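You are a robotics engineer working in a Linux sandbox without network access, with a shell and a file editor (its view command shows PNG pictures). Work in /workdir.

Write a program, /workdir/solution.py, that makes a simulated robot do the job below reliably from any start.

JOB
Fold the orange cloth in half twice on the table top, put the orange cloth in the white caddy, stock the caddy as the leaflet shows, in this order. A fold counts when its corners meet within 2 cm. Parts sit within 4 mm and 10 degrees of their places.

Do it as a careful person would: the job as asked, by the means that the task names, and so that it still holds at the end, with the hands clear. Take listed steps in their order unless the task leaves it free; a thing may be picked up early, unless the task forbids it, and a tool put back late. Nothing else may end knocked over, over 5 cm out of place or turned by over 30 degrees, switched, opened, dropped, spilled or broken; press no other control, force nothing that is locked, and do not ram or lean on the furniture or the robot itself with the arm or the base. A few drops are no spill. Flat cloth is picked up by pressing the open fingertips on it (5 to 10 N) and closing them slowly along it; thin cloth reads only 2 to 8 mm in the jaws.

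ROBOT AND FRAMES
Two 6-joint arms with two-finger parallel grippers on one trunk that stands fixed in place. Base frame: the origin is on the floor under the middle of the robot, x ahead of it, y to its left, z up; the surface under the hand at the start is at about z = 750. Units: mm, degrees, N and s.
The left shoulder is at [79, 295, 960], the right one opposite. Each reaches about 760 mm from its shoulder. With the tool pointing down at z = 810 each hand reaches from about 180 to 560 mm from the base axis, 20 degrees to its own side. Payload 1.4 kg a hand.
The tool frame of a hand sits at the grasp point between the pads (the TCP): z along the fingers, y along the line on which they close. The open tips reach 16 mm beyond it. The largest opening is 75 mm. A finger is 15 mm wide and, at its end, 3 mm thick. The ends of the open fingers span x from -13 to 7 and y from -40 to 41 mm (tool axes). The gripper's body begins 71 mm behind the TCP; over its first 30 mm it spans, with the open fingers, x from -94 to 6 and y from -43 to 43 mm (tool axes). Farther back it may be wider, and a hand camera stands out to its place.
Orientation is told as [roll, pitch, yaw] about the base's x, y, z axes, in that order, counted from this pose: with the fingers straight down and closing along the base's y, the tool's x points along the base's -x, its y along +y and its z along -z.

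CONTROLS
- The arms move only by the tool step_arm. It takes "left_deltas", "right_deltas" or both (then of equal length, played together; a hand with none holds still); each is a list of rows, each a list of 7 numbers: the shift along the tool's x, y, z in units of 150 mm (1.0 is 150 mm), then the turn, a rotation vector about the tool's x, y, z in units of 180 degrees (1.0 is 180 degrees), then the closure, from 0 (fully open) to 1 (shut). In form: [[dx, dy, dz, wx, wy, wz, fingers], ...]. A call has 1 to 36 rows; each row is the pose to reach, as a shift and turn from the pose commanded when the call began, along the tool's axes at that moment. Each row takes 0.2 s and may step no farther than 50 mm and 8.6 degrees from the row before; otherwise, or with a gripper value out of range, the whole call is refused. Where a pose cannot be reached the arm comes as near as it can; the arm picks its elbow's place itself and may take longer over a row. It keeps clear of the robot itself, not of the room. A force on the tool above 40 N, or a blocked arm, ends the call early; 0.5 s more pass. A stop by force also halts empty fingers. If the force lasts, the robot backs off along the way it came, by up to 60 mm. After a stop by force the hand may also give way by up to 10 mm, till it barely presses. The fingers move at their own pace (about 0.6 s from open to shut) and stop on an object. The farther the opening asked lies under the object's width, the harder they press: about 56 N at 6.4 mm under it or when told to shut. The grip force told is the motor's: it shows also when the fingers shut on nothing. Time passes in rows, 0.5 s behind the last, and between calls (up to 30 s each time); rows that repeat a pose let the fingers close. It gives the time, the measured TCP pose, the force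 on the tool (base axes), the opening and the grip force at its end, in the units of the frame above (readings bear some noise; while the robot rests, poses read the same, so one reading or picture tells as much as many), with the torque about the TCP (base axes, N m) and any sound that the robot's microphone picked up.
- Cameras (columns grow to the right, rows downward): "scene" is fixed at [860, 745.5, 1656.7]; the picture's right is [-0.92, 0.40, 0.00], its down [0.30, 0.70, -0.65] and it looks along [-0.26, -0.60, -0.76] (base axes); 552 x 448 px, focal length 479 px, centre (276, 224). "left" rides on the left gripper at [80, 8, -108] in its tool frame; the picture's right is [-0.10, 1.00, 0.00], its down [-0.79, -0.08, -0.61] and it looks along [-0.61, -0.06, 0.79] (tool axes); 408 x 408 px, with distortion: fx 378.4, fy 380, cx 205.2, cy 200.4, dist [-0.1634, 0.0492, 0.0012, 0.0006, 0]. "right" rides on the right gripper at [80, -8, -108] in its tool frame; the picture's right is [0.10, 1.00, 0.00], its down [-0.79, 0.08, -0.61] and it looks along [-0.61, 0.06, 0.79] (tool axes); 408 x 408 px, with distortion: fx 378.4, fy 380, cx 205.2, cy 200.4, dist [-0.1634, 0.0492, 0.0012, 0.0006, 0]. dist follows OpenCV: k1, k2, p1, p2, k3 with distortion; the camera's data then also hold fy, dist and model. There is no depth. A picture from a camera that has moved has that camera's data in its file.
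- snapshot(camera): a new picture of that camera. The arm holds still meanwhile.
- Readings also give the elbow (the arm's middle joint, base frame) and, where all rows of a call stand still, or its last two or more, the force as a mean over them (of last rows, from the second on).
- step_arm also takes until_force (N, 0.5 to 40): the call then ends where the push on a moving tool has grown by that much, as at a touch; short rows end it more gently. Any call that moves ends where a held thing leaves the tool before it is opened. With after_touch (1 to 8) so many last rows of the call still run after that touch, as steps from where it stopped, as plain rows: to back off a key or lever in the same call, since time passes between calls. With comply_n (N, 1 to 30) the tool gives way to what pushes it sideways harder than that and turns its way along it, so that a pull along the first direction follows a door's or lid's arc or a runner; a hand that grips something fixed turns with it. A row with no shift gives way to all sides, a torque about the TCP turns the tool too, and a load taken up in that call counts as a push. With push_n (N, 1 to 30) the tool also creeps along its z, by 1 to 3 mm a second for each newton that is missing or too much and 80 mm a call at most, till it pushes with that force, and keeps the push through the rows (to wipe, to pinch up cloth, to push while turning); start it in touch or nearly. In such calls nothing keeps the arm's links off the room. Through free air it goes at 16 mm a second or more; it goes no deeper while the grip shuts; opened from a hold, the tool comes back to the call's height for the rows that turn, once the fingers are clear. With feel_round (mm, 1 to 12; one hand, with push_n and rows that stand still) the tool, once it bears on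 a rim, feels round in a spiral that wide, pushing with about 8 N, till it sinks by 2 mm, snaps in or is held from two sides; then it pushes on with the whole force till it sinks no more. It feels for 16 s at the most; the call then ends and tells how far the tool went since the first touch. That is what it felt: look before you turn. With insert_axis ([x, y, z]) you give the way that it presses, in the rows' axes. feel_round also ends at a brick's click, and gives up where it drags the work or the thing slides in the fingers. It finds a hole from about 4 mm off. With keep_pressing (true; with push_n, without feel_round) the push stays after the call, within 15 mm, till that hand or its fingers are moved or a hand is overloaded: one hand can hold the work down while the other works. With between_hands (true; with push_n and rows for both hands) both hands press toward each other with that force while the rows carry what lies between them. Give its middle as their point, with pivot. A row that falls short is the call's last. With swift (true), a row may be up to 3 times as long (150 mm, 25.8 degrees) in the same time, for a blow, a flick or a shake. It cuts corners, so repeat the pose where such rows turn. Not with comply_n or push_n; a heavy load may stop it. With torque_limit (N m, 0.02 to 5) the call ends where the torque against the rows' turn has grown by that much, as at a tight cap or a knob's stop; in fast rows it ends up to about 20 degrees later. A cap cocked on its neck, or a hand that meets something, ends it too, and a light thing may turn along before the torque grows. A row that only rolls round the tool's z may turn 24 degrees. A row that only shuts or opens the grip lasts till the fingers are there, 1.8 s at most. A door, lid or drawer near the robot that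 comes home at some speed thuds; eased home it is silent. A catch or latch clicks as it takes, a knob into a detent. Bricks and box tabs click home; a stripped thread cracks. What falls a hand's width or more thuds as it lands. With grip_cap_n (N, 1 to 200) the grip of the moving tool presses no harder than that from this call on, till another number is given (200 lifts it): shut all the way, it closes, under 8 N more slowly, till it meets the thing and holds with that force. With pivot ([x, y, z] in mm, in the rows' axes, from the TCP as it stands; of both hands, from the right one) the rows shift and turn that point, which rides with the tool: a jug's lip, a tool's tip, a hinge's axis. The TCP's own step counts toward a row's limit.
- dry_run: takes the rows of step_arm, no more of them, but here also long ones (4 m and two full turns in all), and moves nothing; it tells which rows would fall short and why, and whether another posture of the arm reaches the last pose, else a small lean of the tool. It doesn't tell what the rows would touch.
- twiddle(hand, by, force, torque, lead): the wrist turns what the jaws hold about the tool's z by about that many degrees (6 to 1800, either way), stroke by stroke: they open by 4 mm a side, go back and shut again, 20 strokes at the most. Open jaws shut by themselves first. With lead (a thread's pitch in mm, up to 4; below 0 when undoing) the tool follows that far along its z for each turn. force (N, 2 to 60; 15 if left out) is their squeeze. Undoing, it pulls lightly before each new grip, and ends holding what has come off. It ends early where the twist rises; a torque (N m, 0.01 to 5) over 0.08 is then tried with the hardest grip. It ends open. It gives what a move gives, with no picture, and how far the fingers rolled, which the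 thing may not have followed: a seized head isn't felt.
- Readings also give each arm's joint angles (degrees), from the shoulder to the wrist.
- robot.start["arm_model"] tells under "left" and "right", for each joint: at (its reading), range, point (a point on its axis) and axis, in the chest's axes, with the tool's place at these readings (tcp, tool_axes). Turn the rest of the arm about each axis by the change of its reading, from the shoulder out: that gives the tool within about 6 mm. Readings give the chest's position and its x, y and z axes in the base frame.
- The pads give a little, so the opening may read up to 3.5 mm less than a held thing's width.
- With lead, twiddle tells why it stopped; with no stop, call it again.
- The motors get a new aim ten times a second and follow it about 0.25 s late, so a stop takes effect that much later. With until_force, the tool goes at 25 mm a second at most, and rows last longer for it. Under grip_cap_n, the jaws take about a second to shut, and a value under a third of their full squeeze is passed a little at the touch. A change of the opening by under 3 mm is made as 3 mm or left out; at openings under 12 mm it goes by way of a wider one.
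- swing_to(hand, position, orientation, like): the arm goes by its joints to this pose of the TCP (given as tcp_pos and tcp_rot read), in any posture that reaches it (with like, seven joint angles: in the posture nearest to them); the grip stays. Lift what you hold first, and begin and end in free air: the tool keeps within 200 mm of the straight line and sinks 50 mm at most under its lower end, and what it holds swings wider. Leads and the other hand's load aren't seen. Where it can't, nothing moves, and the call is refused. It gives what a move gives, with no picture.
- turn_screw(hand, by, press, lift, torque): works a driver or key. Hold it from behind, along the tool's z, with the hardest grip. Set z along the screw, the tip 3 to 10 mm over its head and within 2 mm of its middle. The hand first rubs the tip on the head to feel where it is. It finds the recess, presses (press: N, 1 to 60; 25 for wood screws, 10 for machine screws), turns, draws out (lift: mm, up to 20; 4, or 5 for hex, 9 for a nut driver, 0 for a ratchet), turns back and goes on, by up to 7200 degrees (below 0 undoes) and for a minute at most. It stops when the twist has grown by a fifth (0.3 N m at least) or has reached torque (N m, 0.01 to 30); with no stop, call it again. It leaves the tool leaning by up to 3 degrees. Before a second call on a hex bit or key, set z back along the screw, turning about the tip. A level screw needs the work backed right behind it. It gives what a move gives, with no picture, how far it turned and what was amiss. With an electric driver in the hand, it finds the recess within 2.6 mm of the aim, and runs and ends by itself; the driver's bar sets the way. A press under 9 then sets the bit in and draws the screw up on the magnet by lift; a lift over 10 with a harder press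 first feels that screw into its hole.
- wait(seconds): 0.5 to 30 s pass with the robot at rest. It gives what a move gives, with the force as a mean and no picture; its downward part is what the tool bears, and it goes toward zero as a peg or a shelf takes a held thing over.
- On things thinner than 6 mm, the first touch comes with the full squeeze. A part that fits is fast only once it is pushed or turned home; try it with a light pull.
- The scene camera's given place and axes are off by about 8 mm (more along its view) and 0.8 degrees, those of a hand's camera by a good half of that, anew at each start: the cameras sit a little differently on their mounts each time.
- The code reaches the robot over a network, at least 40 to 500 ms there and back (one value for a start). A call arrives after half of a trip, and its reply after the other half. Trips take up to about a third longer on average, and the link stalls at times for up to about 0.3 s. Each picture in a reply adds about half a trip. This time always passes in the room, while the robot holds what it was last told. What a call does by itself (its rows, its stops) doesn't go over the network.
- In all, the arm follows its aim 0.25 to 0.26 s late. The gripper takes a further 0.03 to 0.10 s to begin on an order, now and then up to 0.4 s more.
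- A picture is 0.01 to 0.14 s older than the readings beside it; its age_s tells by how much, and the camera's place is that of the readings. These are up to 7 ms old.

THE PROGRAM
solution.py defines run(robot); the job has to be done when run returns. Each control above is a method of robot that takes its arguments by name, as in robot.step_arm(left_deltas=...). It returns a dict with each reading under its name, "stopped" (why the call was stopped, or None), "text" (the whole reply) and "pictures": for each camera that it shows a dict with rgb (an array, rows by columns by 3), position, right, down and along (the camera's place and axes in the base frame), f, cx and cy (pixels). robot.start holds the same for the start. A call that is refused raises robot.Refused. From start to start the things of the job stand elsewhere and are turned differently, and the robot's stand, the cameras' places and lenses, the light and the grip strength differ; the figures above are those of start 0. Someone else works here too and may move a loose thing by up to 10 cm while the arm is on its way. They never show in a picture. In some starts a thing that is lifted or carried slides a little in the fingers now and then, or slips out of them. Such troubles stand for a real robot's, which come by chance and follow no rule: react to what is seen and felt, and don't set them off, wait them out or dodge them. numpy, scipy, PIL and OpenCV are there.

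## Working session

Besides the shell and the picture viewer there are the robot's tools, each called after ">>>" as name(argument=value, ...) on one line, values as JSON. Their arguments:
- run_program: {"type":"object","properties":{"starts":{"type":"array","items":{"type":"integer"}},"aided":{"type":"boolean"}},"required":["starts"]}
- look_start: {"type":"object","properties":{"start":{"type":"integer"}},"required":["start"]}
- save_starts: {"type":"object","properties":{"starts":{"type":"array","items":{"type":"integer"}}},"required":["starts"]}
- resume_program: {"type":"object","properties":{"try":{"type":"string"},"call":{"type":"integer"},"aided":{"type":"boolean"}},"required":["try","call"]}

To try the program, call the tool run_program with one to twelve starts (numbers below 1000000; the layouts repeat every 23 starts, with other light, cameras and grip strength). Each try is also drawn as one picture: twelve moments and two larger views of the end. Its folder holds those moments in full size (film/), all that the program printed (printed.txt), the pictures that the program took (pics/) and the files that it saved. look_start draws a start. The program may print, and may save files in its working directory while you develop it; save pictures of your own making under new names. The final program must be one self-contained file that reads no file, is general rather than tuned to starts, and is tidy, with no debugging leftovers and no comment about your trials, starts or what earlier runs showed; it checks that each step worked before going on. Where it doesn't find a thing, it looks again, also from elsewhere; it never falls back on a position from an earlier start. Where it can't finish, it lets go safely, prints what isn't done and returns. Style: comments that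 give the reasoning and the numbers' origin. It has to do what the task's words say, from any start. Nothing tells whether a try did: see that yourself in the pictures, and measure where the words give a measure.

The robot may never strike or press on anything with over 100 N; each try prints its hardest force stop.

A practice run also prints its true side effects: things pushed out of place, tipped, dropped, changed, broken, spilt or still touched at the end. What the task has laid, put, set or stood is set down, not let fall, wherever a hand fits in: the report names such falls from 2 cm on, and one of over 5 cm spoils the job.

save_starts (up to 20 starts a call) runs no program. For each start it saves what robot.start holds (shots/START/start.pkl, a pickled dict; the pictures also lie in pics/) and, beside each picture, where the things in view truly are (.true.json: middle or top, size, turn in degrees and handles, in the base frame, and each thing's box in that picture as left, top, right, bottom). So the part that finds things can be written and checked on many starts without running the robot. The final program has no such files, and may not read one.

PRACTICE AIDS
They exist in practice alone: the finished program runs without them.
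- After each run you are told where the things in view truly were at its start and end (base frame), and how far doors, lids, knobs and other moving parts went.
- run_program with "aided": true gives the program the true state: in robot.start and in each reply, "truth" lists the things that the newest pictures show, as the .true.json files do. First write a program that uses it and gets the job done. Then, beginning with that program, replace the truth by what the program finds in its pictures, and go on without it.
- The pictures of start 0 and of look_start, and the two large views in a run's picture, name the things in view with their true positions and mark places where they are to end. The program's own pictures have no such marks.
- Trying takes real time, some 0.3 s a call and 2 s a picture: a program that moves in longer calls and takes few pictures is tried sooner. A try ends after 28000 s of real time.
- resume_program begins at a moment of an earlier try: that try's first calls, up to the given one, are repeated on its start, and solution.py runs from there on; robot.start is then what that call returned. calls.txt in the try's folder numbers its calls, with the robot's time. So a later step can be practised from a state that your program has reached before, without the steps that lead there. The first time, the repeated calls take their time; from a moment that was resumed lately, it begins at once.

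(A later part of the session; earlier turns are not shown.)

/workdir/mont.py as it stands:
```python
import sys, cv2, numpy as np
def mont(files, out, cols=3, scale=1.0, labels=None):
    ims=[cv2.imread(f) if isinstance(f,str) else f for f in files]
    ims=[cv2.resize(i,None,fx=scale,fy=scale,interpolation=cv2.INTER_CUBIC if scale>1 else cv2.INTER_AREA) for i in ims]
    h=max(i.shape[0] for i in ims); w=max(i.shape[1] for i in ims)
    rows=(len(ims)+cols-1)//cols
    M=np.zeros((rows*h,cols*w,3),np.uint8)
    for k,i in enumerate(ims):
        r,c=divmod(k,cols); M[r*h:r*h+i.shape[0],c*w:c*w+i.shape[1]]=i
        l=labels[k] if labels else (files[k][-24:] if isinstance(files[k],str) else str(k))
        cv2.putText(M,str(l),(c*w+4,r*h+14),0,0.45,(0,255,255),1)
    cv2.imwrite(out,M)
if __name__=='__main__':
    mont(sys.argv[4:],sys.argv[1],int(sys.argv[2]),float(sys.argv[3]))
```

View /workdir/tmp/m1.png

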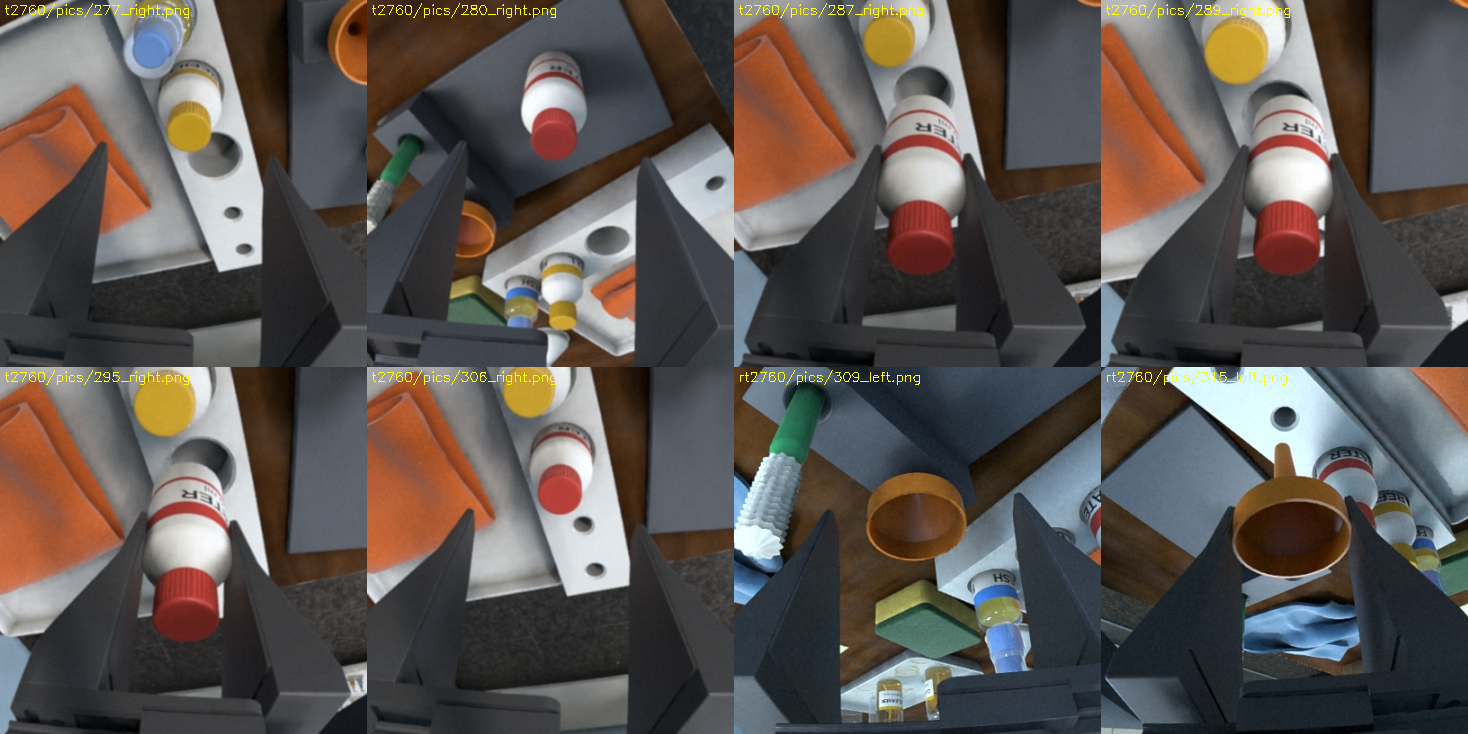

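View /workdir/tmp/m2.png

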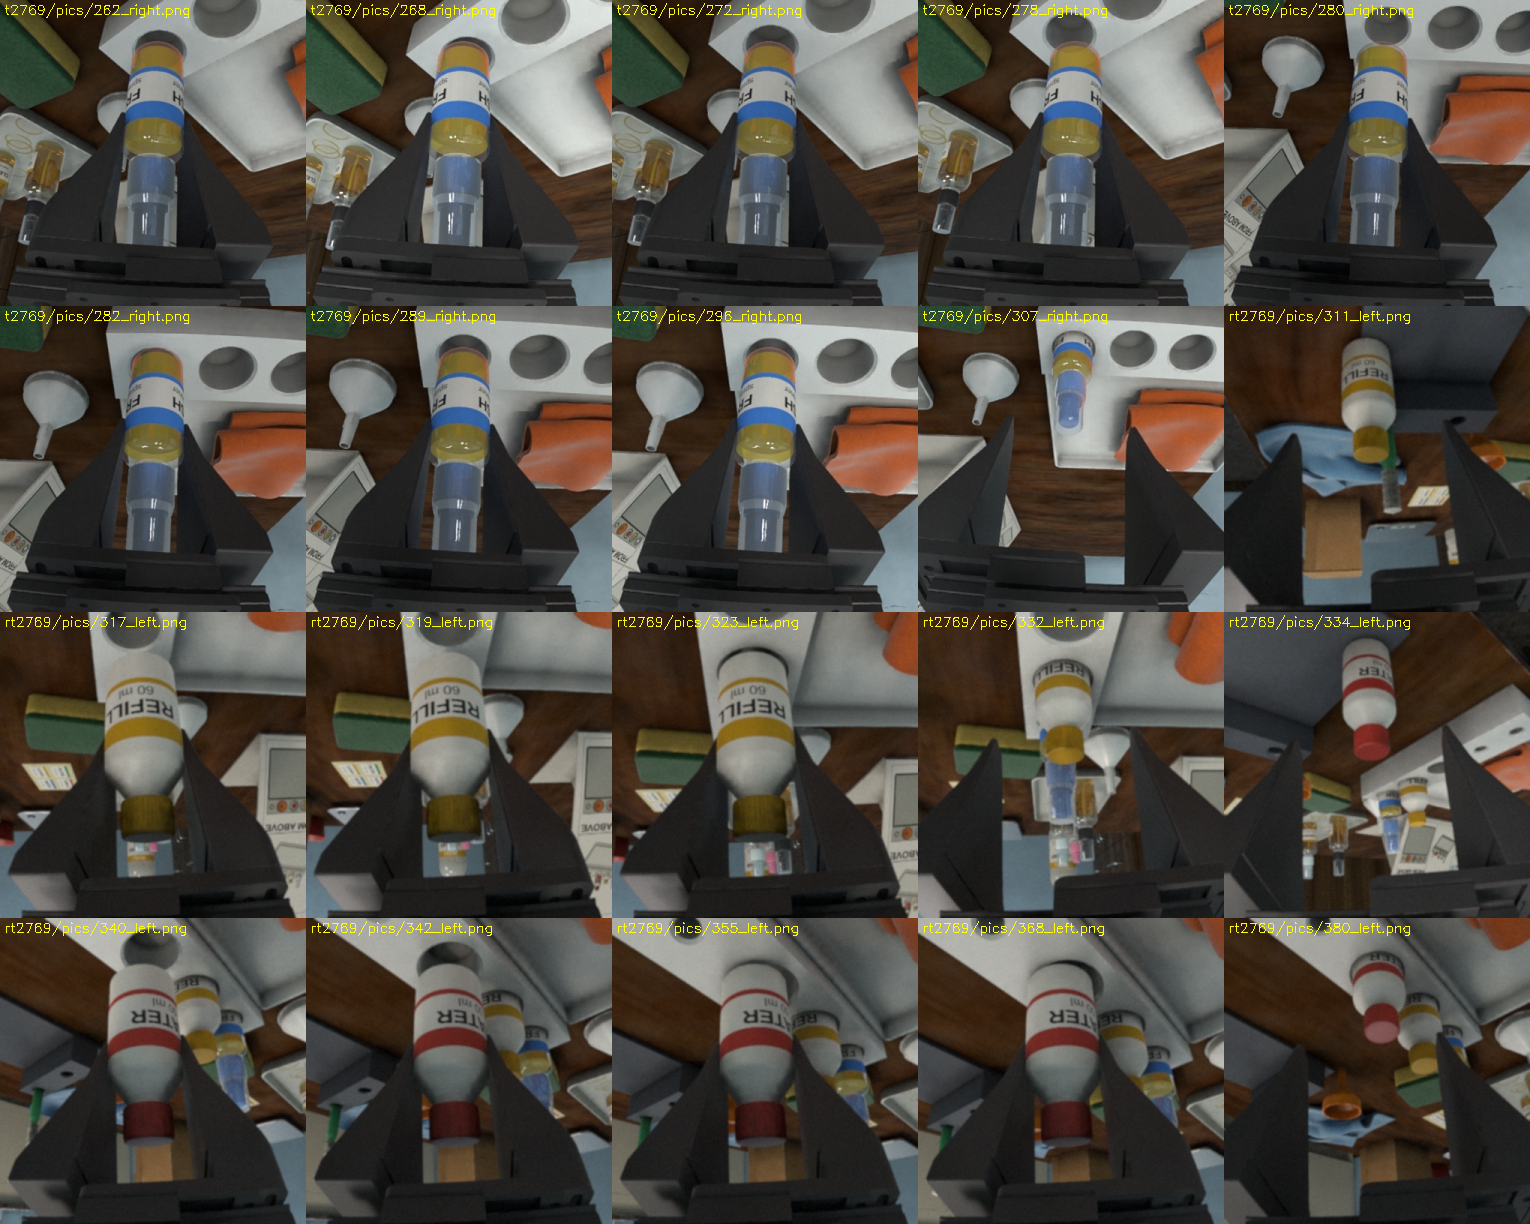

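View /workdir/tmp/m3.png

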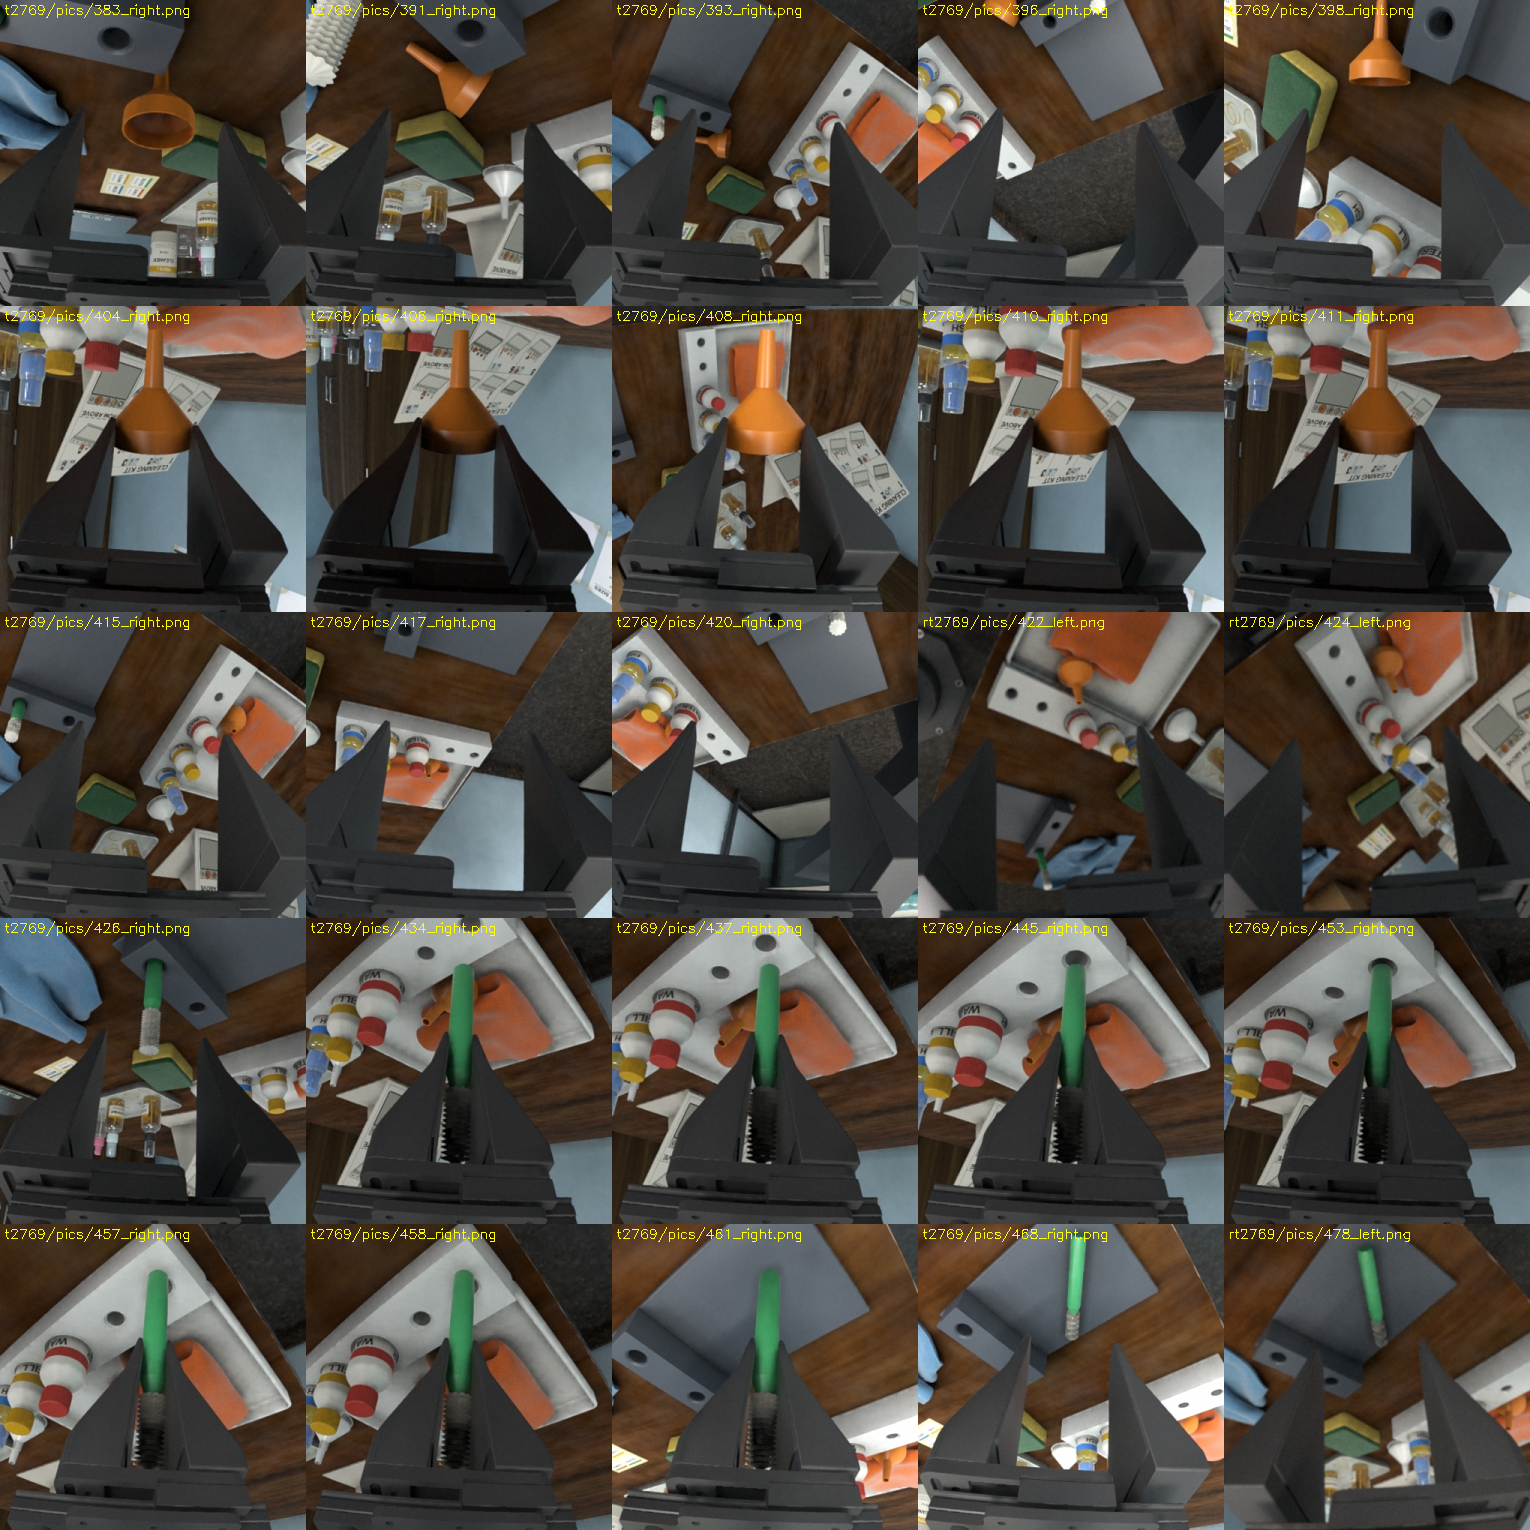

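```bash
cd /workdir; P=runs/080_start2760/pics; Q=runs/080_start2765/pics; ls $Q/*.png | sed 's/.*\///' | tail -32 | tr '\n' ' '; python mont.py tmp/m1.png 4 0.95 $P/{315,317,325,337,339,341,343,350}_left.png; python mont.py tmp/m2.png 6 0.62 $(ls $Q/*.png | tail -30); sed -n 1,226p src/20_arm.py
```

```text
316_left.png 318_left.png 321_right.png 334_right.png 337_left.png 346_left.png 352_left.png 354_left.png 360_left.png 362_left.png 377_left.png 379_left.png 389_left.png 396_left.png 398_left.png 408_left.png 410_left.png 412_left.png 415_left.png 417_left.png 423_left.png 425_left.png 433_left.png 435_left.png 438_left.png 440_left.png 442_left.png 449_left.png 451_left.png 462_left.png 464_left.png 476_left.png 
# ------------------------------------------------------------------ moving the arms

class Trouble(Exception):
    """A step that cannot be carried out as planned."""


FULL_GAP = 75.0
ROW_MM, ROW_DEG, MAX_ROWS = 48.0, 8.3, 36    # just inside the limits of step_arm
# Friction lets each joint trail its command by about this many degrees. These are first guesses:
# every free move refines them.
JOINT_PLAY = vec(0.42, 1.1, 0.95, 0.9, 0.85, 0.85)
JOINT_GIVE = vec(0.5, 0.5, 0.42, 2.2, 3.5, 3.5)    # degrees per N m, from pressing on the table
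# The gears' slack: a link stays this far behind its motor (measured with the hand cameras).
BACKLASH = vec(0.2, 0.07, 0.05, 0.05, 0.1, 0.1)
# Why the tool is not where it is read, each with its usual size: zero errors of the six joints
# (degrees), shift (mm) and turn of the tool, shift and turn of the arm's foot.
FLAW_SIZES = np.r_[0.6, 0.6, 0.9, 2.0, 1.6, 1.2, [2.5] * 3, 0.4, 0.4, 0.9, [3.0] * 3, 0.6, 0.6, 0.3]
FLAW_GROUPS = [6, 9, 12, 15]


def first_play():
    return np.c_[np.zeros(6), JOINT_PLAY], np.tile(np.diag([0.05, 0.03]), (6, 1, 1))


def flawed(side, q, flaws):
    joint, tool_shift, tool_turn, base_shift, base_turn = np.split(flaws, FLAW_GROUPS)
    place, axes = forward(side, q + joint)
    foot = turn(base_turn)
    return TURRET[side] + base_shift + (place + axes @ tool_shift - TURRET[side]) @ foot.T, foot @ axes @ turn(tool_turn)


def sample(ways, speed):
    """One pose per 0.2 s row along straight pieces through equally many poses per way, easing in and out."""
    spans = np.max([[max(mm / (0.2 * speed), deg / np.clip(0.06 * speed, 3, 7), 1e-3)
                     for mm, deg in map(apart, way[:-1], way[1:])] for way in ways], 0)
    marks = np.r_[0, np.cumsum(spans)]
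    steps = np.r_[0.5, np.ones(int(np.ceil(marks[-1] - 1.3))), 0.55, 0.25] if marks[-1] > 1.3 else np.ones(2)
    where = np.interp(np.cumsum(steps) / steps.sum() * marks[-1], marks, np.arange(len(marks)))
    index = np.minimum(where.astype(int), len(marks) - 2)
    return [[blend(way[i], way[i + 1], w - i) for i, w in zip(index, where)] for way in ways]


class Arm:
    """One arm. Poses given to it and taken from it are true ones, not the motors' readings."""

    def __init__(self, robot, side):
        self.robot, self.side = robot, side
        self.flaws = np.zeros(len(FLAW_SIZES))
        self.opening = FULL_GAP
        self.load = np.zeros((0, 4))    # what the hand holds, as balls in tool axes
        # Per joint: the middle and the half width of its play, their covariance, and the side of
        # the play (-1 to 1) that the command is on.
        self.play, self.play_cov = first_play()
        self.lead = np.zeros(6)
        self.take(robot.start)
        self.command = self.reading

    def take(self, reply):
        def get(name):
            return reply[f"{self.side}_{name}"]
        self.reading = vec(*get("tcp_pos")), from_rpy(get("tcp_rot"))
        self.force, self.gap = vec(*get("wrist_force")), get("finger_gap")

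    @property
    def q(self):
        return inverse(self.side, self.reading)

    @property
    def pose(self):
        return flawed(self.side, self.q - BACKLASH * self.lead, self.flaws)

    def joints(self, pose, least_bend=-np.inf):
        """The motor angles that truly give this pose."""
        joint, tool_shift, tool_turn, base_shift, base_turn = np.split(self.flaws, FLAW_GROUPS)
        back = turn(-base_turn)
        axes = back @ pose[1] @ turn(-tool_turn)
        place = TURRET[self.side] + (pose[0] - TURRET[self.side] - base_shift) @ back.T - axes @ tool_shift
        return inverse(self.side, (place, axes), least_bend) - joint

    def bearing(self, point):
        return heading(point - TURRET[self.side])

    def commands(self, path, onward=False):
        """The poses to command so that the joints, trailing by their play, follow the path. If it goes
        `onward` the way the joints have come, they keep their present trail, which is more exact."""
        middle, half = self.play.T
        trail = inverse(self.side, self.command) - self.q
        self.lead = np.clip((trail - middle) / half, -1, 1)
        before, aims = self.q - BACKLASH * self.lead, []
        for pose, q in zip(path, np.clip(self.joints(stacked(path), 10), JOINT_LOW - 3, JOINT_HIGH + 1)):
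            if apart(flawed(self.side, q, self.flaws), pose)[0] > 30:
                raise Trouble(f"the {self.side} arm cannot reach {pose[0].round()}")
            if not onward:
                self.lead = np.clip(self.lead + (q - before) / 0.1, -1, 1)
                trail = middle + self.lead * half
            aims.append(q + trail + self.lead * BACKLASH)
            before = q
        return list(zip(*forward(self.side, np.array(aims))))

    def learn(self, q_before):
        """Kalman step: a joint that has just moved freely trails by one half of its play. One that
        sticks although it trails by more shows that the play is wider."""
        trail = inverse(self.side, self.command) - self.q
        travel = abs(self.q - q_before)
        self.play_cov += np.eye(2) * 0.003 * min(1 + travel.max() / 8, 4)
        stuck = self.lead * (trail - self.play[:, 0]) > self.play[:, 1] + 0.2
        for j in np.flatnonzero(((travel > 0.2) | stuck) & (abs(self.lead) > 0.99)):
            h = vec(1, self.lead[j])
            # Stick and slip scatter it by 0.2 degrees; after a fast move the joint is still creeping.
            noise = 0.04 + (travel[j] / 25) ** 2
            gain = self.play_cov[j] @ h / (h @ self.play_cov[j] @ h + noise)
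            self.play[j] += gain * (trail[j] - h @ self.play[j])
            self.play_cov[j] -= np.outer(gain, h @ self.play_cov[j])
        self.play[:, 1] = np.clip(self.play[:, 1], 0.4 * JOINT_PLAY, 2 * JOINT_PLAY)

    def row(self, command, opening):
        place, axes = self.command
        return np.r_[axes.T @ (command[0] - place) / 150, turn_of(axes.T @ command[1]) / 180,
                     np.clip(1 - opening / FULL_GAP, 0, 1)].tolist()

    def move(self, *poses, speed=200, opening=None, free=True, **options):
        """Goes through the poses at `speed` mm/s. Returns why it was stopped, or None."""
        if opening is not None:
            self.opening = opening
        return glide({self: poses}, speed, free, **options)

    def arc(self, start, goal):
        """Poses on the way on which every joint turns evenly; it stays within reach if its ends do."""
        a, b = self.joints(start, 10), self.joints(goal, 10)
        return list(zip(*flawed(self.side, np.linspace(a, b, int(abs(b - a).max() / 5) + 2)[1:], self.flaws)))

    def settle(self, pose, within=1.0, tries=2):
        for _ in range(tries):
            mm, deg = apart(self.pose, pose)
            if mm < within and deg < 0.6 * within:
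                break
            self.move(pose, speed=60)

    def relax(self):
        """Ends a push where the hand has got to, so that it does not spring on when it comes free."""
        self.move(self.pose, speed=60, free=False)

    def leaning(self, pose, point, force):
        """The pose to aim at so that the hand, held at `pose`, pushes with `force` at `point` (tool axes).
        Aiming straight into the table instead would make the soft wrist skid."""
        q = self.joints(pose, 10)

        def place(q):
            return carried(flawed(self.side, q, self.flaws), point)

        torques = force @ jacobian(place, q)[1] * np.degrees(1e-3)
        return flawed(self.side, np.clip(q + JOINT_GIVE * torques, JOINT_LOW, JOINT_HIGH), self.flaws)

    def swing(self, pose):
        """A move by the joints. Its aim is absolute, so it also makes the command known exactly."""
        q_before, q = self.q, self.joints(pose)
        self.lead = np.sign(q - q_before)
        command = forward(self.side, q + self.play[:, 0] + self.lead * self.play[:, 1])
        self.take(self.robot.swing_to(hand=self.side, position=command[0].tolist(),
                                      orientation=to_rpy(command[1]).tolist()))
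        self.command = command
        self.learn(q_before)

    def start_anew(self):
        """Rows count from the robot's own command, which is lost track of where a joint has met its end.
        A swing on the spot sets it again; what was learnt of the play meanwhile is void."""
        self.play, self.play_cov = first_play()
        with suppress(self.robot.Refused):
            self.swing(flawed(self.side, np.clip(self.q, JOINT_LOW + 5, JOINT_HIGH - 5), self.flaws))


def drive(paths, free=True, onward=False, openings=None, **options):
    """Plays equally long paths, given by arm, as may be an opening for each pose. Returns why they were
    stopped, or None."""
    arms = list(paths)
    q_before = [arm.q for arm in arms]
    rows, numbers = [tuple(arm.command for arm in arms)], [0]
    for number, goal in enumerate(zip(*[arm.commands(paths[arm], onward) for arm in arms])):
        last = rows[-1]
        n = int(max(max(mm / ROW_MM, deg / ROW_DEG) for mm, deg in map(apart, last, goal))) + 1
        rows += [tuple(blend(a, b, k / n) for a, b in zip(last, goal)) for k in range(1, n + 1)]
        numbers += [number] * n
    for first in range(1, len(rows), MAX_ROWS):
        part = rows[first:first + MAX_ROWS]
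        deltas = {arm.side + "_deltas": [] for arm in arms}
        for i, arm in enumerate(arms):
            for row, number in zip(part, numbers[first:]):
                arm.opening = openings[arm][number] if openings else arm.opening
                deltas[arm.side + "_deltas"].append(arm.row(row[i], arm.opening))
        reply = arms[0].robot.step_arm(**deltas, **options)
        stopped = reply["stopped"] or ("out of reach" if "out of reach" in reply["text"] else None)
        for i, arm in enumerate(arms):
            arm.take(reply)
            arm.command = part[-1][i]
            if stopped and "measured one" in stopped:
                arm.command = arm.reading
            elif stopped:
                # The command then rests on the rows' way, level with the tool.
                way = [r[i] for r in rows[first - 1:first + MAX_ROWS]]
                way = [blend(a, b, s) for a, b in zip(way[:-1], way[1:]) for s in np.linspace(0, 1, 12)]
                arm.command = min(way, key=lambda pose: np.dot(apart(pose, arm.reading), (1, 0.3)))
                arm.play_cov[:, 0, 0] += 0.3
        if stopped:
            return stopped
    if free:
        for arm, q in zip(arms, q_before):
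            arm.learn(q)
    return None


def glide(ways, speed, free=True, **options):
    """Takes each arm through its poses, all in step."""
    return drive(dict(zip(ways, sample([[arm.pose, *way] for arm, way in ways.items()], speed))), free, **options)


def grip(openings, **options):
    """Plays a row for each opening, given by arm, and leaves the arms' commands as they are."""
    deltas = {arm.side + "_deltas": [arm.row(arm.command, o) for o in rows] for arm, rows in openings.items()}
    reply = next(iter(openings)).robot.step_arm(**deltas, **options)
    for arm, rows in openings.items():
        arm.take(reply)
        arm.opening = rows[-1]
        if reply["stopped"]:
            arm.command, arm.opening = arm.reading, arm.gap
    return reply["stopped"]
```

View /workdir/tmp/m1.png

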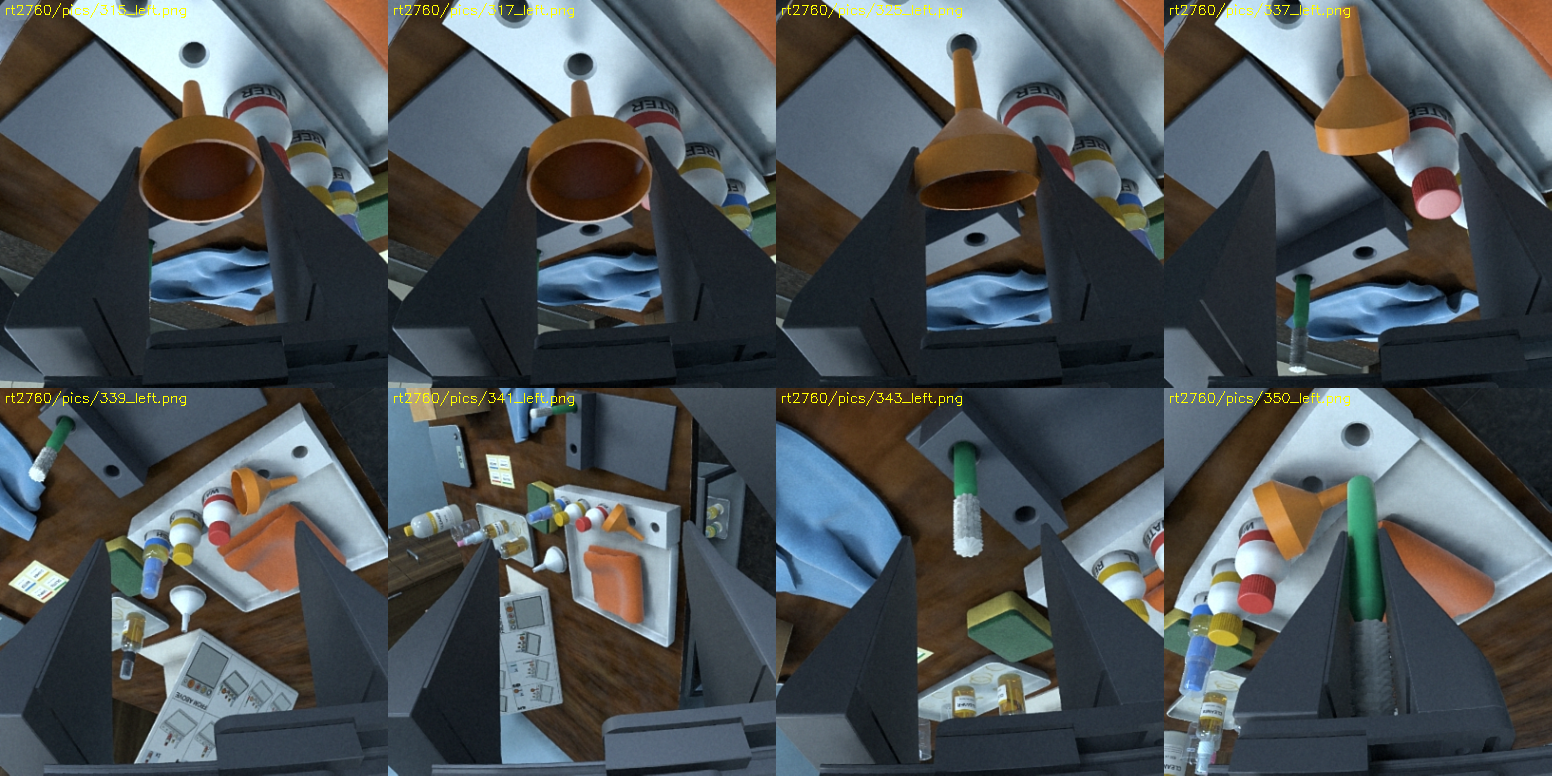

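View /workdir/tmp/m2.png

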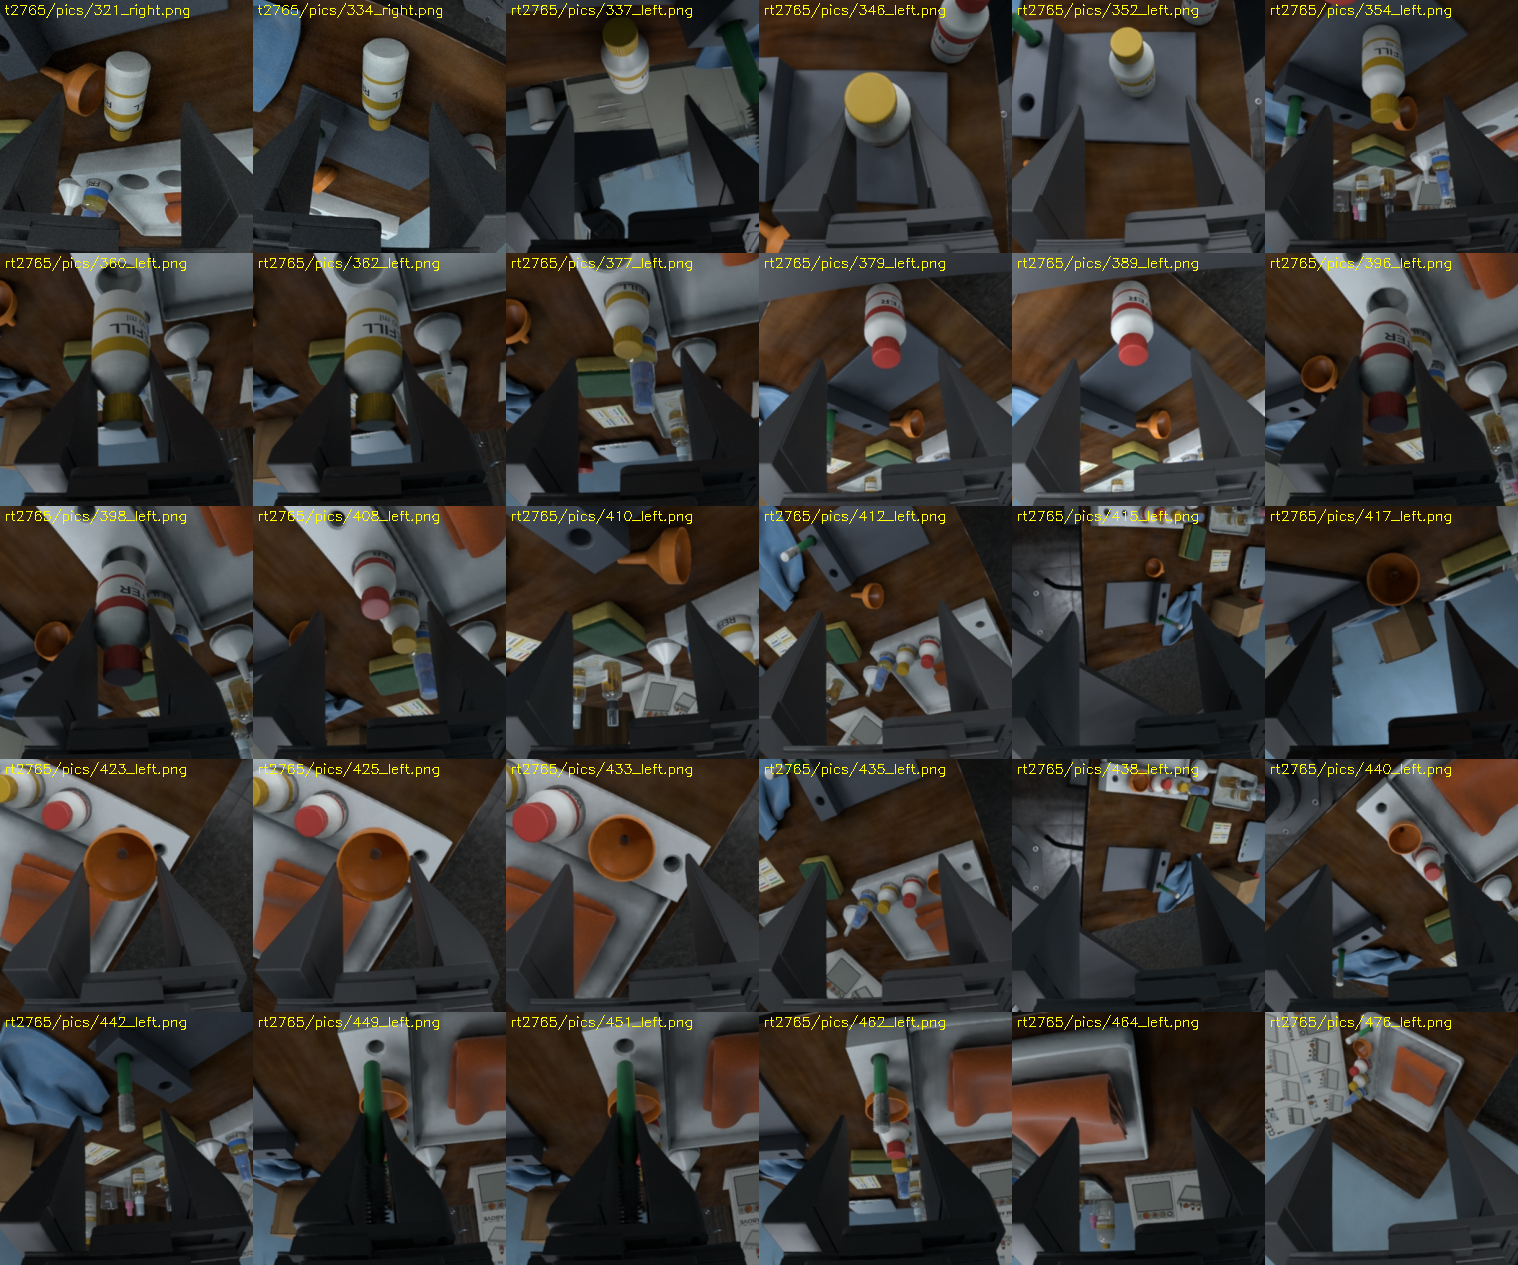

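```bash
cd /workdir; sed -n 150,244p src/60_parts.py; sed -n 60,198p src/25_shape.py; grep -n "HOLE_\|BLOCK_TOP" src/40_caddy.py | head
```

```text
            colours += [COLOURS.index(colour)] * (sum(map(len, points)) - len(colours))
        points, outward, colours = np.vstack(points), np.vstack(outward), np.array(colours)
        seen = ~self.hides(points, eye)
        return points[seen], outward[seen], colours[seen]

    def outline(self, view, pose, others, sunk):
        """The edges that a picture can show: points, their spots, the steps out of them, their colours."""
        points, outward, colours = self.edges((view.pose[0] - pose[0]) @ pose[1])
        spots = view.project(carried(pose, points))
        steps = unit(view.project(carried(pose, points + 0.1 * outward)) - spots)
        seen = view.shows(spots) & (points[:, 2] >= sunk)
        for other in others:
            seen &= ~other.covers(carried(pose, points), view.pose[0])
        return points[seen], spots[seen], steps[seen], colours[seen]

    def fit(self, view, pose, spread, others=(), sunk=0):
        """Fits the pose to the edges in a picture. `spread` is how far it may be off, in its own axes:
        three shifts and two turns. Its lowest `sunk` mm may be hidden in a hole. Returns the pose and
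        the share of its edges that were found, which is -1 if the picture cannot show them."""
        maps = np.dstack([cv2.GaussianBlur(one, (0, 0), 1.3) for one in likeness(view).values()])
        image, spread = np.dstack([cv2.GaussianBlur(view.tone, (0, 0), 0.8), maps]), vec(*spread)

        def moved(x):
            return compose(pose, (x[:3], turn(np.r_[x[3:5], 0])))

        def misses(x):
            # A sheen pales the rims, so all colours may end early: by x[5] pixels.
            return (((view.project(carried(moved(x), points)) - found) * steps).sum(1) - x[5]) * weight

        def strength(slope):
            fading = -slope[np.arange(len(colours)), :, 3 + colours]
            return norm(slope[..., :3]) / 0.4 * np.clip(fading / 0.06, 0, 1)

        # First by the colours alone, over a grid of shifts.
        points, spots, steps, colours = self.outline(view, pose, others, sunk)
        if len(points) < 12:
            return pose, -1.0
        shifts = grid(*[np.arange(-int(1.2 * s), int(1.2 * s) + 1) * 2 for s in spread[:3]])
        moves = view.project(carried(pose, points.mean(0) + shifts)) - view.project(carried(pose, points.mean(0)))
        _, first = np.unique(np.round(moves / 2)[np.argsort(norm(shifts / spread[:3]))], axis=0, return_index=True)
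        tried = np.argsort(norm(shifts / spread[:3]))[first]
        inside, outside = [pick(maps, spots + side * steps + moves[tried, None])[:, np.arange(len(colours)), colours]
                           for side in (-2.5, 2.5)]
        x = np.r_[shifts[tried[(inside - outside).sum(1).argmax()]], 0, 0, 0]
        for reach in (6, 4, 3, 2, 2):
            points, spots, steps, colours = self.outline(view, moved(x), others, sunk)
            if len(points) < 12:
                return pose, -1.0
            found, weight = view.edges(image, spots, steps, reach, strength)
            x, miss, _ = robust_fit(misses, x, reach / 4, (np.zeros(6), np.r_[spread / 2, 1.0]), 3)
        return moved(x), ((weight > 0.4) & (abs(miss) < 1)).mean()

    def swung(self, view, pose, height):
        """A slim part's pose, turned about its point at `height` until its foot ends where a picture shows
        it. Its long sides, which rule the fit, say little about that."""
        eye = (view.pose[0] - pose[0]) @ pose[1]
        fronts = self.radii[0] * toward(heading(eye) + vec(0, -20, 20))
        heights = np.arange(-30, 30, 0.25)
        line = fronts[:, None] + np.outer(heights, Z)
        spots = view.project(carried(pose, line))
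        tone = pick(cv2.GaussianBlur(view.tone, (0, 0), 0.8), spots).mean(0)
        tint = unit(tone) - unit(tone).mean(1, keepdims=True)
        own = np.median(tint[abs(heights - 17) < 5], 0)
        colour = ramp(unit(tint) @ unit(own), 0.85, 0.15) * ramp(norm(tint) / (norm(own) + 1e-3), 0.42, 0.25)
        rise = np.convolve(colour, np.r_[[1] * 12, [-1] * 12] / 12, "same")[12:-12]
        rise *= view.shows(spots[0, 12:-12]) * (1 - abs(heights[12:-12]) / 100)
        if rise.max() < 0.35:
            return pose
        # The colour pales a little before the end, where the picture changes most.
        near = np.clip(12 + rise.argmax() + np.arange(-16, 5), 2, len(heights) - 3)
        end = line[0, near[(norm(tone[near + 2] - tone[near - 2]) * (1 + colour[near + 2])).argmax()]]
        shift = eye + (end - eye) * eye[2] / (eye[2] - end[2]) - fronts[0]
        lean = turn(np.degrees(np.cross(shift, Z)) / height)
        return compose(pose, (height * (Z - lean[:, 2]), lean))

    def search(self, views, places, lying):
        """The pose over `places` on the table, standing or lying, that fits the pictures' colours best."""
        low, high, radius, _, colour = max((band for band in self.bands if band[4] != "white"),
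                                           key=lambda band: min(band[1] - band[0], 9) * band[2] + band[0] / 100)
        height = (low + high) / 2    # the middle of the most striking band: only places with its colour are tried
        foot, frames = self.resting(np.zeros(3), toward(np.arange(0, 360, 10)) if lying else Z[None])
        axes = frames[..., 2]
        anchors = places + (foot[2] - TABLE_Z + height * axes[0, 2]) * Z
        evidence = 0
        for view in views:
            spots = view.project(anchors + radius * (not lying) * unit((view.pose[0] - anchors) * vec(1, 1, 0)))
            # The part's other colours have to be near it.
            near = [cv2.dilate(likeness(view)[c], np.ones((9 if c == colour else 29,) * 2)) for *_, c in self.bands]
            evidence += pick(np.min(near, 0), spots) * view.shows(spots)
        anchors = anchors[np.argsort(-evidence)[:500 if lying else 3000]]
        feet, axes = (anchors[:, None] - height * axes).reshape(-1, 3), np.tile(axes, (len(anchors), 1))
        sunk = HOLE_DEPTH + 1 if self.slim and not lying else 0
        total, weight = np.sum([self.match(view, feet, axes, sunk) for view in views], 0)
        best = (total / (weight + 0.15 * weight.max() + 1e-6)).argmax()
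        return feet[best], along(axes[best])
def fingertips(arm):
    return carried(arm.pose, FINGERTIPS)


class Room:
    """What the hands keep clear of, by name: boxes, and things made of balls. Its frame has its origin
    on the table's near edge, x along that edge to the right and y into the table."""

    def __init__(self, arms):
        self.arms, self.frame = arms, None
        self.berth = 0    # mm that are kept from the things over and above the margins
        base = np.zeros(3), np.eye(3)
        # The robot's beam and turrets reach as far as dry_run lets a hand come. Until the table has
        # been searched, the hands stay above bottle height.
        self.boxes = {"beam": [box(base, (-100, 173), (-440, 440), (755, 858))],
                      "unknown": [box(base, (0, 2000), (-2000, 2000), (0, TABLE_Z + 125))]}
        self.things = {"turrets": np.array([(*place[:2], z, 75) for place in TURRET.values() for z in (880, 940)])}

    def at(self, x, y, z=0.0):
        return carried(self.frame, np.stack(np.broadcast_arrays(x, y, z), -1))

    def local(self, points):
        return (points - self.frame[0]) @ self.frame[1]

    def other(self, arm):
        return next(other for other in self.arms.values() if other is not arm)

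    def air(self, balls, but=()):
        """For each ball of a hand, the air around it. The fingers' ends may touch the table."""
        gaps = [clearance(balls, np.vstack([thing for name, thing in self.things.items() if name not in but])) - self.berth]
        for name, boxes in self.boxes.items():
            for one in boxes if name not in but else ():
                gaps.append(off_box(balls, *one))
                if name == "table":
                    gaps[-1] += 4    # its height is well known
                    gaps[-1][..., :TIP_BALLS] = 100
        return np.min(gaps, 0)

    def misfits(self, arm, pose, gap, but=(), margin=10):
        """By how much a pose comes too near to the joints' limits and to all that is not named in `but`."""
        balls, other, q = body(arm, pose, gap), self.other(arm), arm.joints(pose)
        # The robot refuses to come near its beam, and goes by the motors' readings.
        beam = off_box(body(arm, forward(arm.side, q), gap), *self.boxes["beam"][0]).min(-1, keepdims=True)
        out = [6 - joint_room(q), (margin - self.air(balls, but)) / 3, 2 * (3 - beam) * ("beam" not in but)]
        if other.side not in but:
            out.append(crowding(balls, body(other, other.pose, other.gap)))
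        return np.maximum(np.concatenate(out, -1), 0)

    def strain(self, *args, **options):
        return (self.misfits(*args, **options) ** 2).sum(-1)

    def contrive(self, wishes, gap, like):
        """Turns each hand as little as need be about its fingertips, so that it is within reach and clear;
        least readily about the line on which it closes, which would twist the cloth. Its slant changes by little
        more than 25 degrees, or it could get caught behind a bottle. A wish is (point, axes) by arm. Returns the
        poses by arm."""
        but = [arm.side for arm in wishes]

        def poses(x):
            return {arm: placed(point, axes @ turn(x[..., 3 * i:3 * i + 3]))
                    for i, (arm, (point, axes)) in enumerate(wishes.items())}

        def misses(x):
            tried = poses(x)
            out = [x / np.tile((40, 10, 20), len(wishes)), np.maximum(abs(x[..., ::3]) - 25, 0) / 3,
                   *[self.misfits(arm, pose, gap, but) for arm, pose in tried.items()]]
            if len(tried) == 2:
                out.append(crowding(*[body(arm, pose, gap) for arm, pose in tried.items()]))
            return np.concatenate(out, -1)

        def slope(step):
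            tried = misses(start + step + 0.01 * np.eye(len(step) + 1, len(step), -1))
            return (tried[1:] - tried[0]).T / 0.01

        start = np.concatenate([turn_of(axes.T @ like[arm][1]) for arm, (_, axes) in wishes.items()])
        fit = least_squares(lambda step: misses(start + step), 0 * start, slope, x_scale=10, ftol=1e-3, max_nfev=25)
        return poses(start + fit.x)

    def route(self, arm, goal, but=()):
        """The clearest of the ways that rise, go over by the joints and come down, and its strain."""
        start, gap = arm.pose, max(arm.gap, arm.opening)
        ends = self.strain(arm, stacked([start, goal]), gap, but, margin=18).max()    # no way avoids these

        def rise(pose, height, back, aside):
            way = Z - back * pose[1][:, 2] * vec(1, 1, 0) - back * toward(arm.bearing(pose[0]))
            way += aside * toward(heading(pose[0] - self.other(arm).pose[0]))
            q = arm.joints(shifted(pose, np.outer(np.linspace(0, height, int(height / 25) + 1), way)), 16)
            # Where the wrist would come near a limit, the hand leans instead.
            q[:, 3:] = np.clip(q, np.minimum(JOINT_LOW + 6, q[0]), np.maximum(JOINT_HIGH - 6, q[0]))[:, 3:]
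            return list(zip(*flawed(arm.side, q, arm.flaws)))

        best = (np.inf, None, None)
        asides = (0,) if self.other(arm).side in but else (0, 0.9)
        weights = vec(1, 1, 900, 200) / 150
        for up, down, back, aside in sorted(grid(*[(0, 45, 95, 150, 210)] * 2, (0, 0.35), asides), key=weights.dot):
            detour = weights @ (up, down, back, aside)
            if best[0] < detour + 0.3:
                break
            first, last = rise(start, up, back, aside), rise(goal, down, back, aside)[::-1]
            way = [*first[1:], *arm.arc(first[-1], last[0]), *last[1:]]
            strains = self.strain(arm, stacked(way), gap, but, margin=18)
            # Going straight up or down beside a thing is safe at any distance, crossing is not.
            strain = max(strains.max() - ends, 0) + strains[len(first) - 1:-len(last)].sum()
            best = min(best, (strain + detour, strain, way), key=lambda option: option[0])
        return best[2], best[1]

    def travel(self, arm, goal, but=(), opening=None, speed=230, ask=True):
        """Takes a hand through free air to a pose; an empty other hand that is in the way is parked."""
        other = self.other(arm)
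        way, strain = self.route(arm, goal, (*but, other.side))
        if crowding(body(arm, stacked(way), arm.gap), body(other, other.pose, other.gap)).any():
            if ask and not len(other.load):
                self.park(other, ask=False)
            way, strain = self.route(arm, goal, but)
        if strain > 300:
            raise Trouble(f"the {arm.side} hand has no clear way")
        stopped = arm.move(*way, speed=speed, opening=opening)
        if stopped == "out of reach":    # the robot finds the arms too near to each other, or a joint at its end
            self.step_aside(arm)
        if stopped == "out of reach" or not stopped and apart(arm.pose, goal)[0] > 13:
            arm.start_anew()
            stopped = arm.move(*self.route(arm, goal, but)[0], speed=speed)
        if stopped:
            raise Trouble(f"the {arm.side} hand was stopped on its way: {stopped}")

    def step_aside(self, arm):
        """Moves a hand by 60 mm to where it has the most room."""
        poses = placed(arm.pose[0] + 60 * unit(grid((-1, 0, 1), (-1, 0, 1), (0.3, 1))), arm.pose[1], np.zeros(3))
        arm.move(chosen(poses, self.strain(arm, poses, arm.gap, margin=25).argmin()), speed=100)

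    def park(self, arm, ask=True):
        if apart(arm.pose, PARKED[arm.side])[0] > 40:
            self.travel(arm, PARKED[arm.side], ask=ask)


def crowding(balls, others):
    """By how much two arms are too near. The robot's own check refuses moves from about 15 mm on, and goes
    by the motors' readings."""
    return np.maximum(40 - clearance(balls, others), 0) / 3
6:TRAY_FLOOR, TRAY_RIM, BLOCK_TOP, WALL = 4.0, 22.0, 36.0, 4.5
7:HOLE_X, HOLE_Y, CHAMFER = (-95.7, -46.7, 4.2, 60.1, 104.0), 126.2, 2.6
8:HOLE_RADII, HOLE_DEPTH = (15.8, 18.4, 18.4, 6.2, 6.7), 32.0
19:    return [box(pose, across, (BLOCK_FRONT - WALL, BLOCK_BACK), (0, BLOCK_TOP)),
37:    for z_tray, z_block, face, rounding in ((0, 0, -Z, 3.5), (TRAY_RIM, BLOCK_TOP, Z, 1.8)):
45:        ridge((s * CADDY_HALF, BLOCK_BACK, 4), (s * CADDY_HALF, BLOCK_BACK, BLOCK_TOP - 4), s * X, Y, 0, 3)
46:    for x, radius in zip(HOLE_X, HOLE_RADII):
47:        middle = vec(x, HOLE_Y, BLOCK_TOP)
83:    level, near = plan(BLOCK_TOP)[0], around[42:-42, 42:-42]
92:        for hole in HOLE_X[:3]:
```

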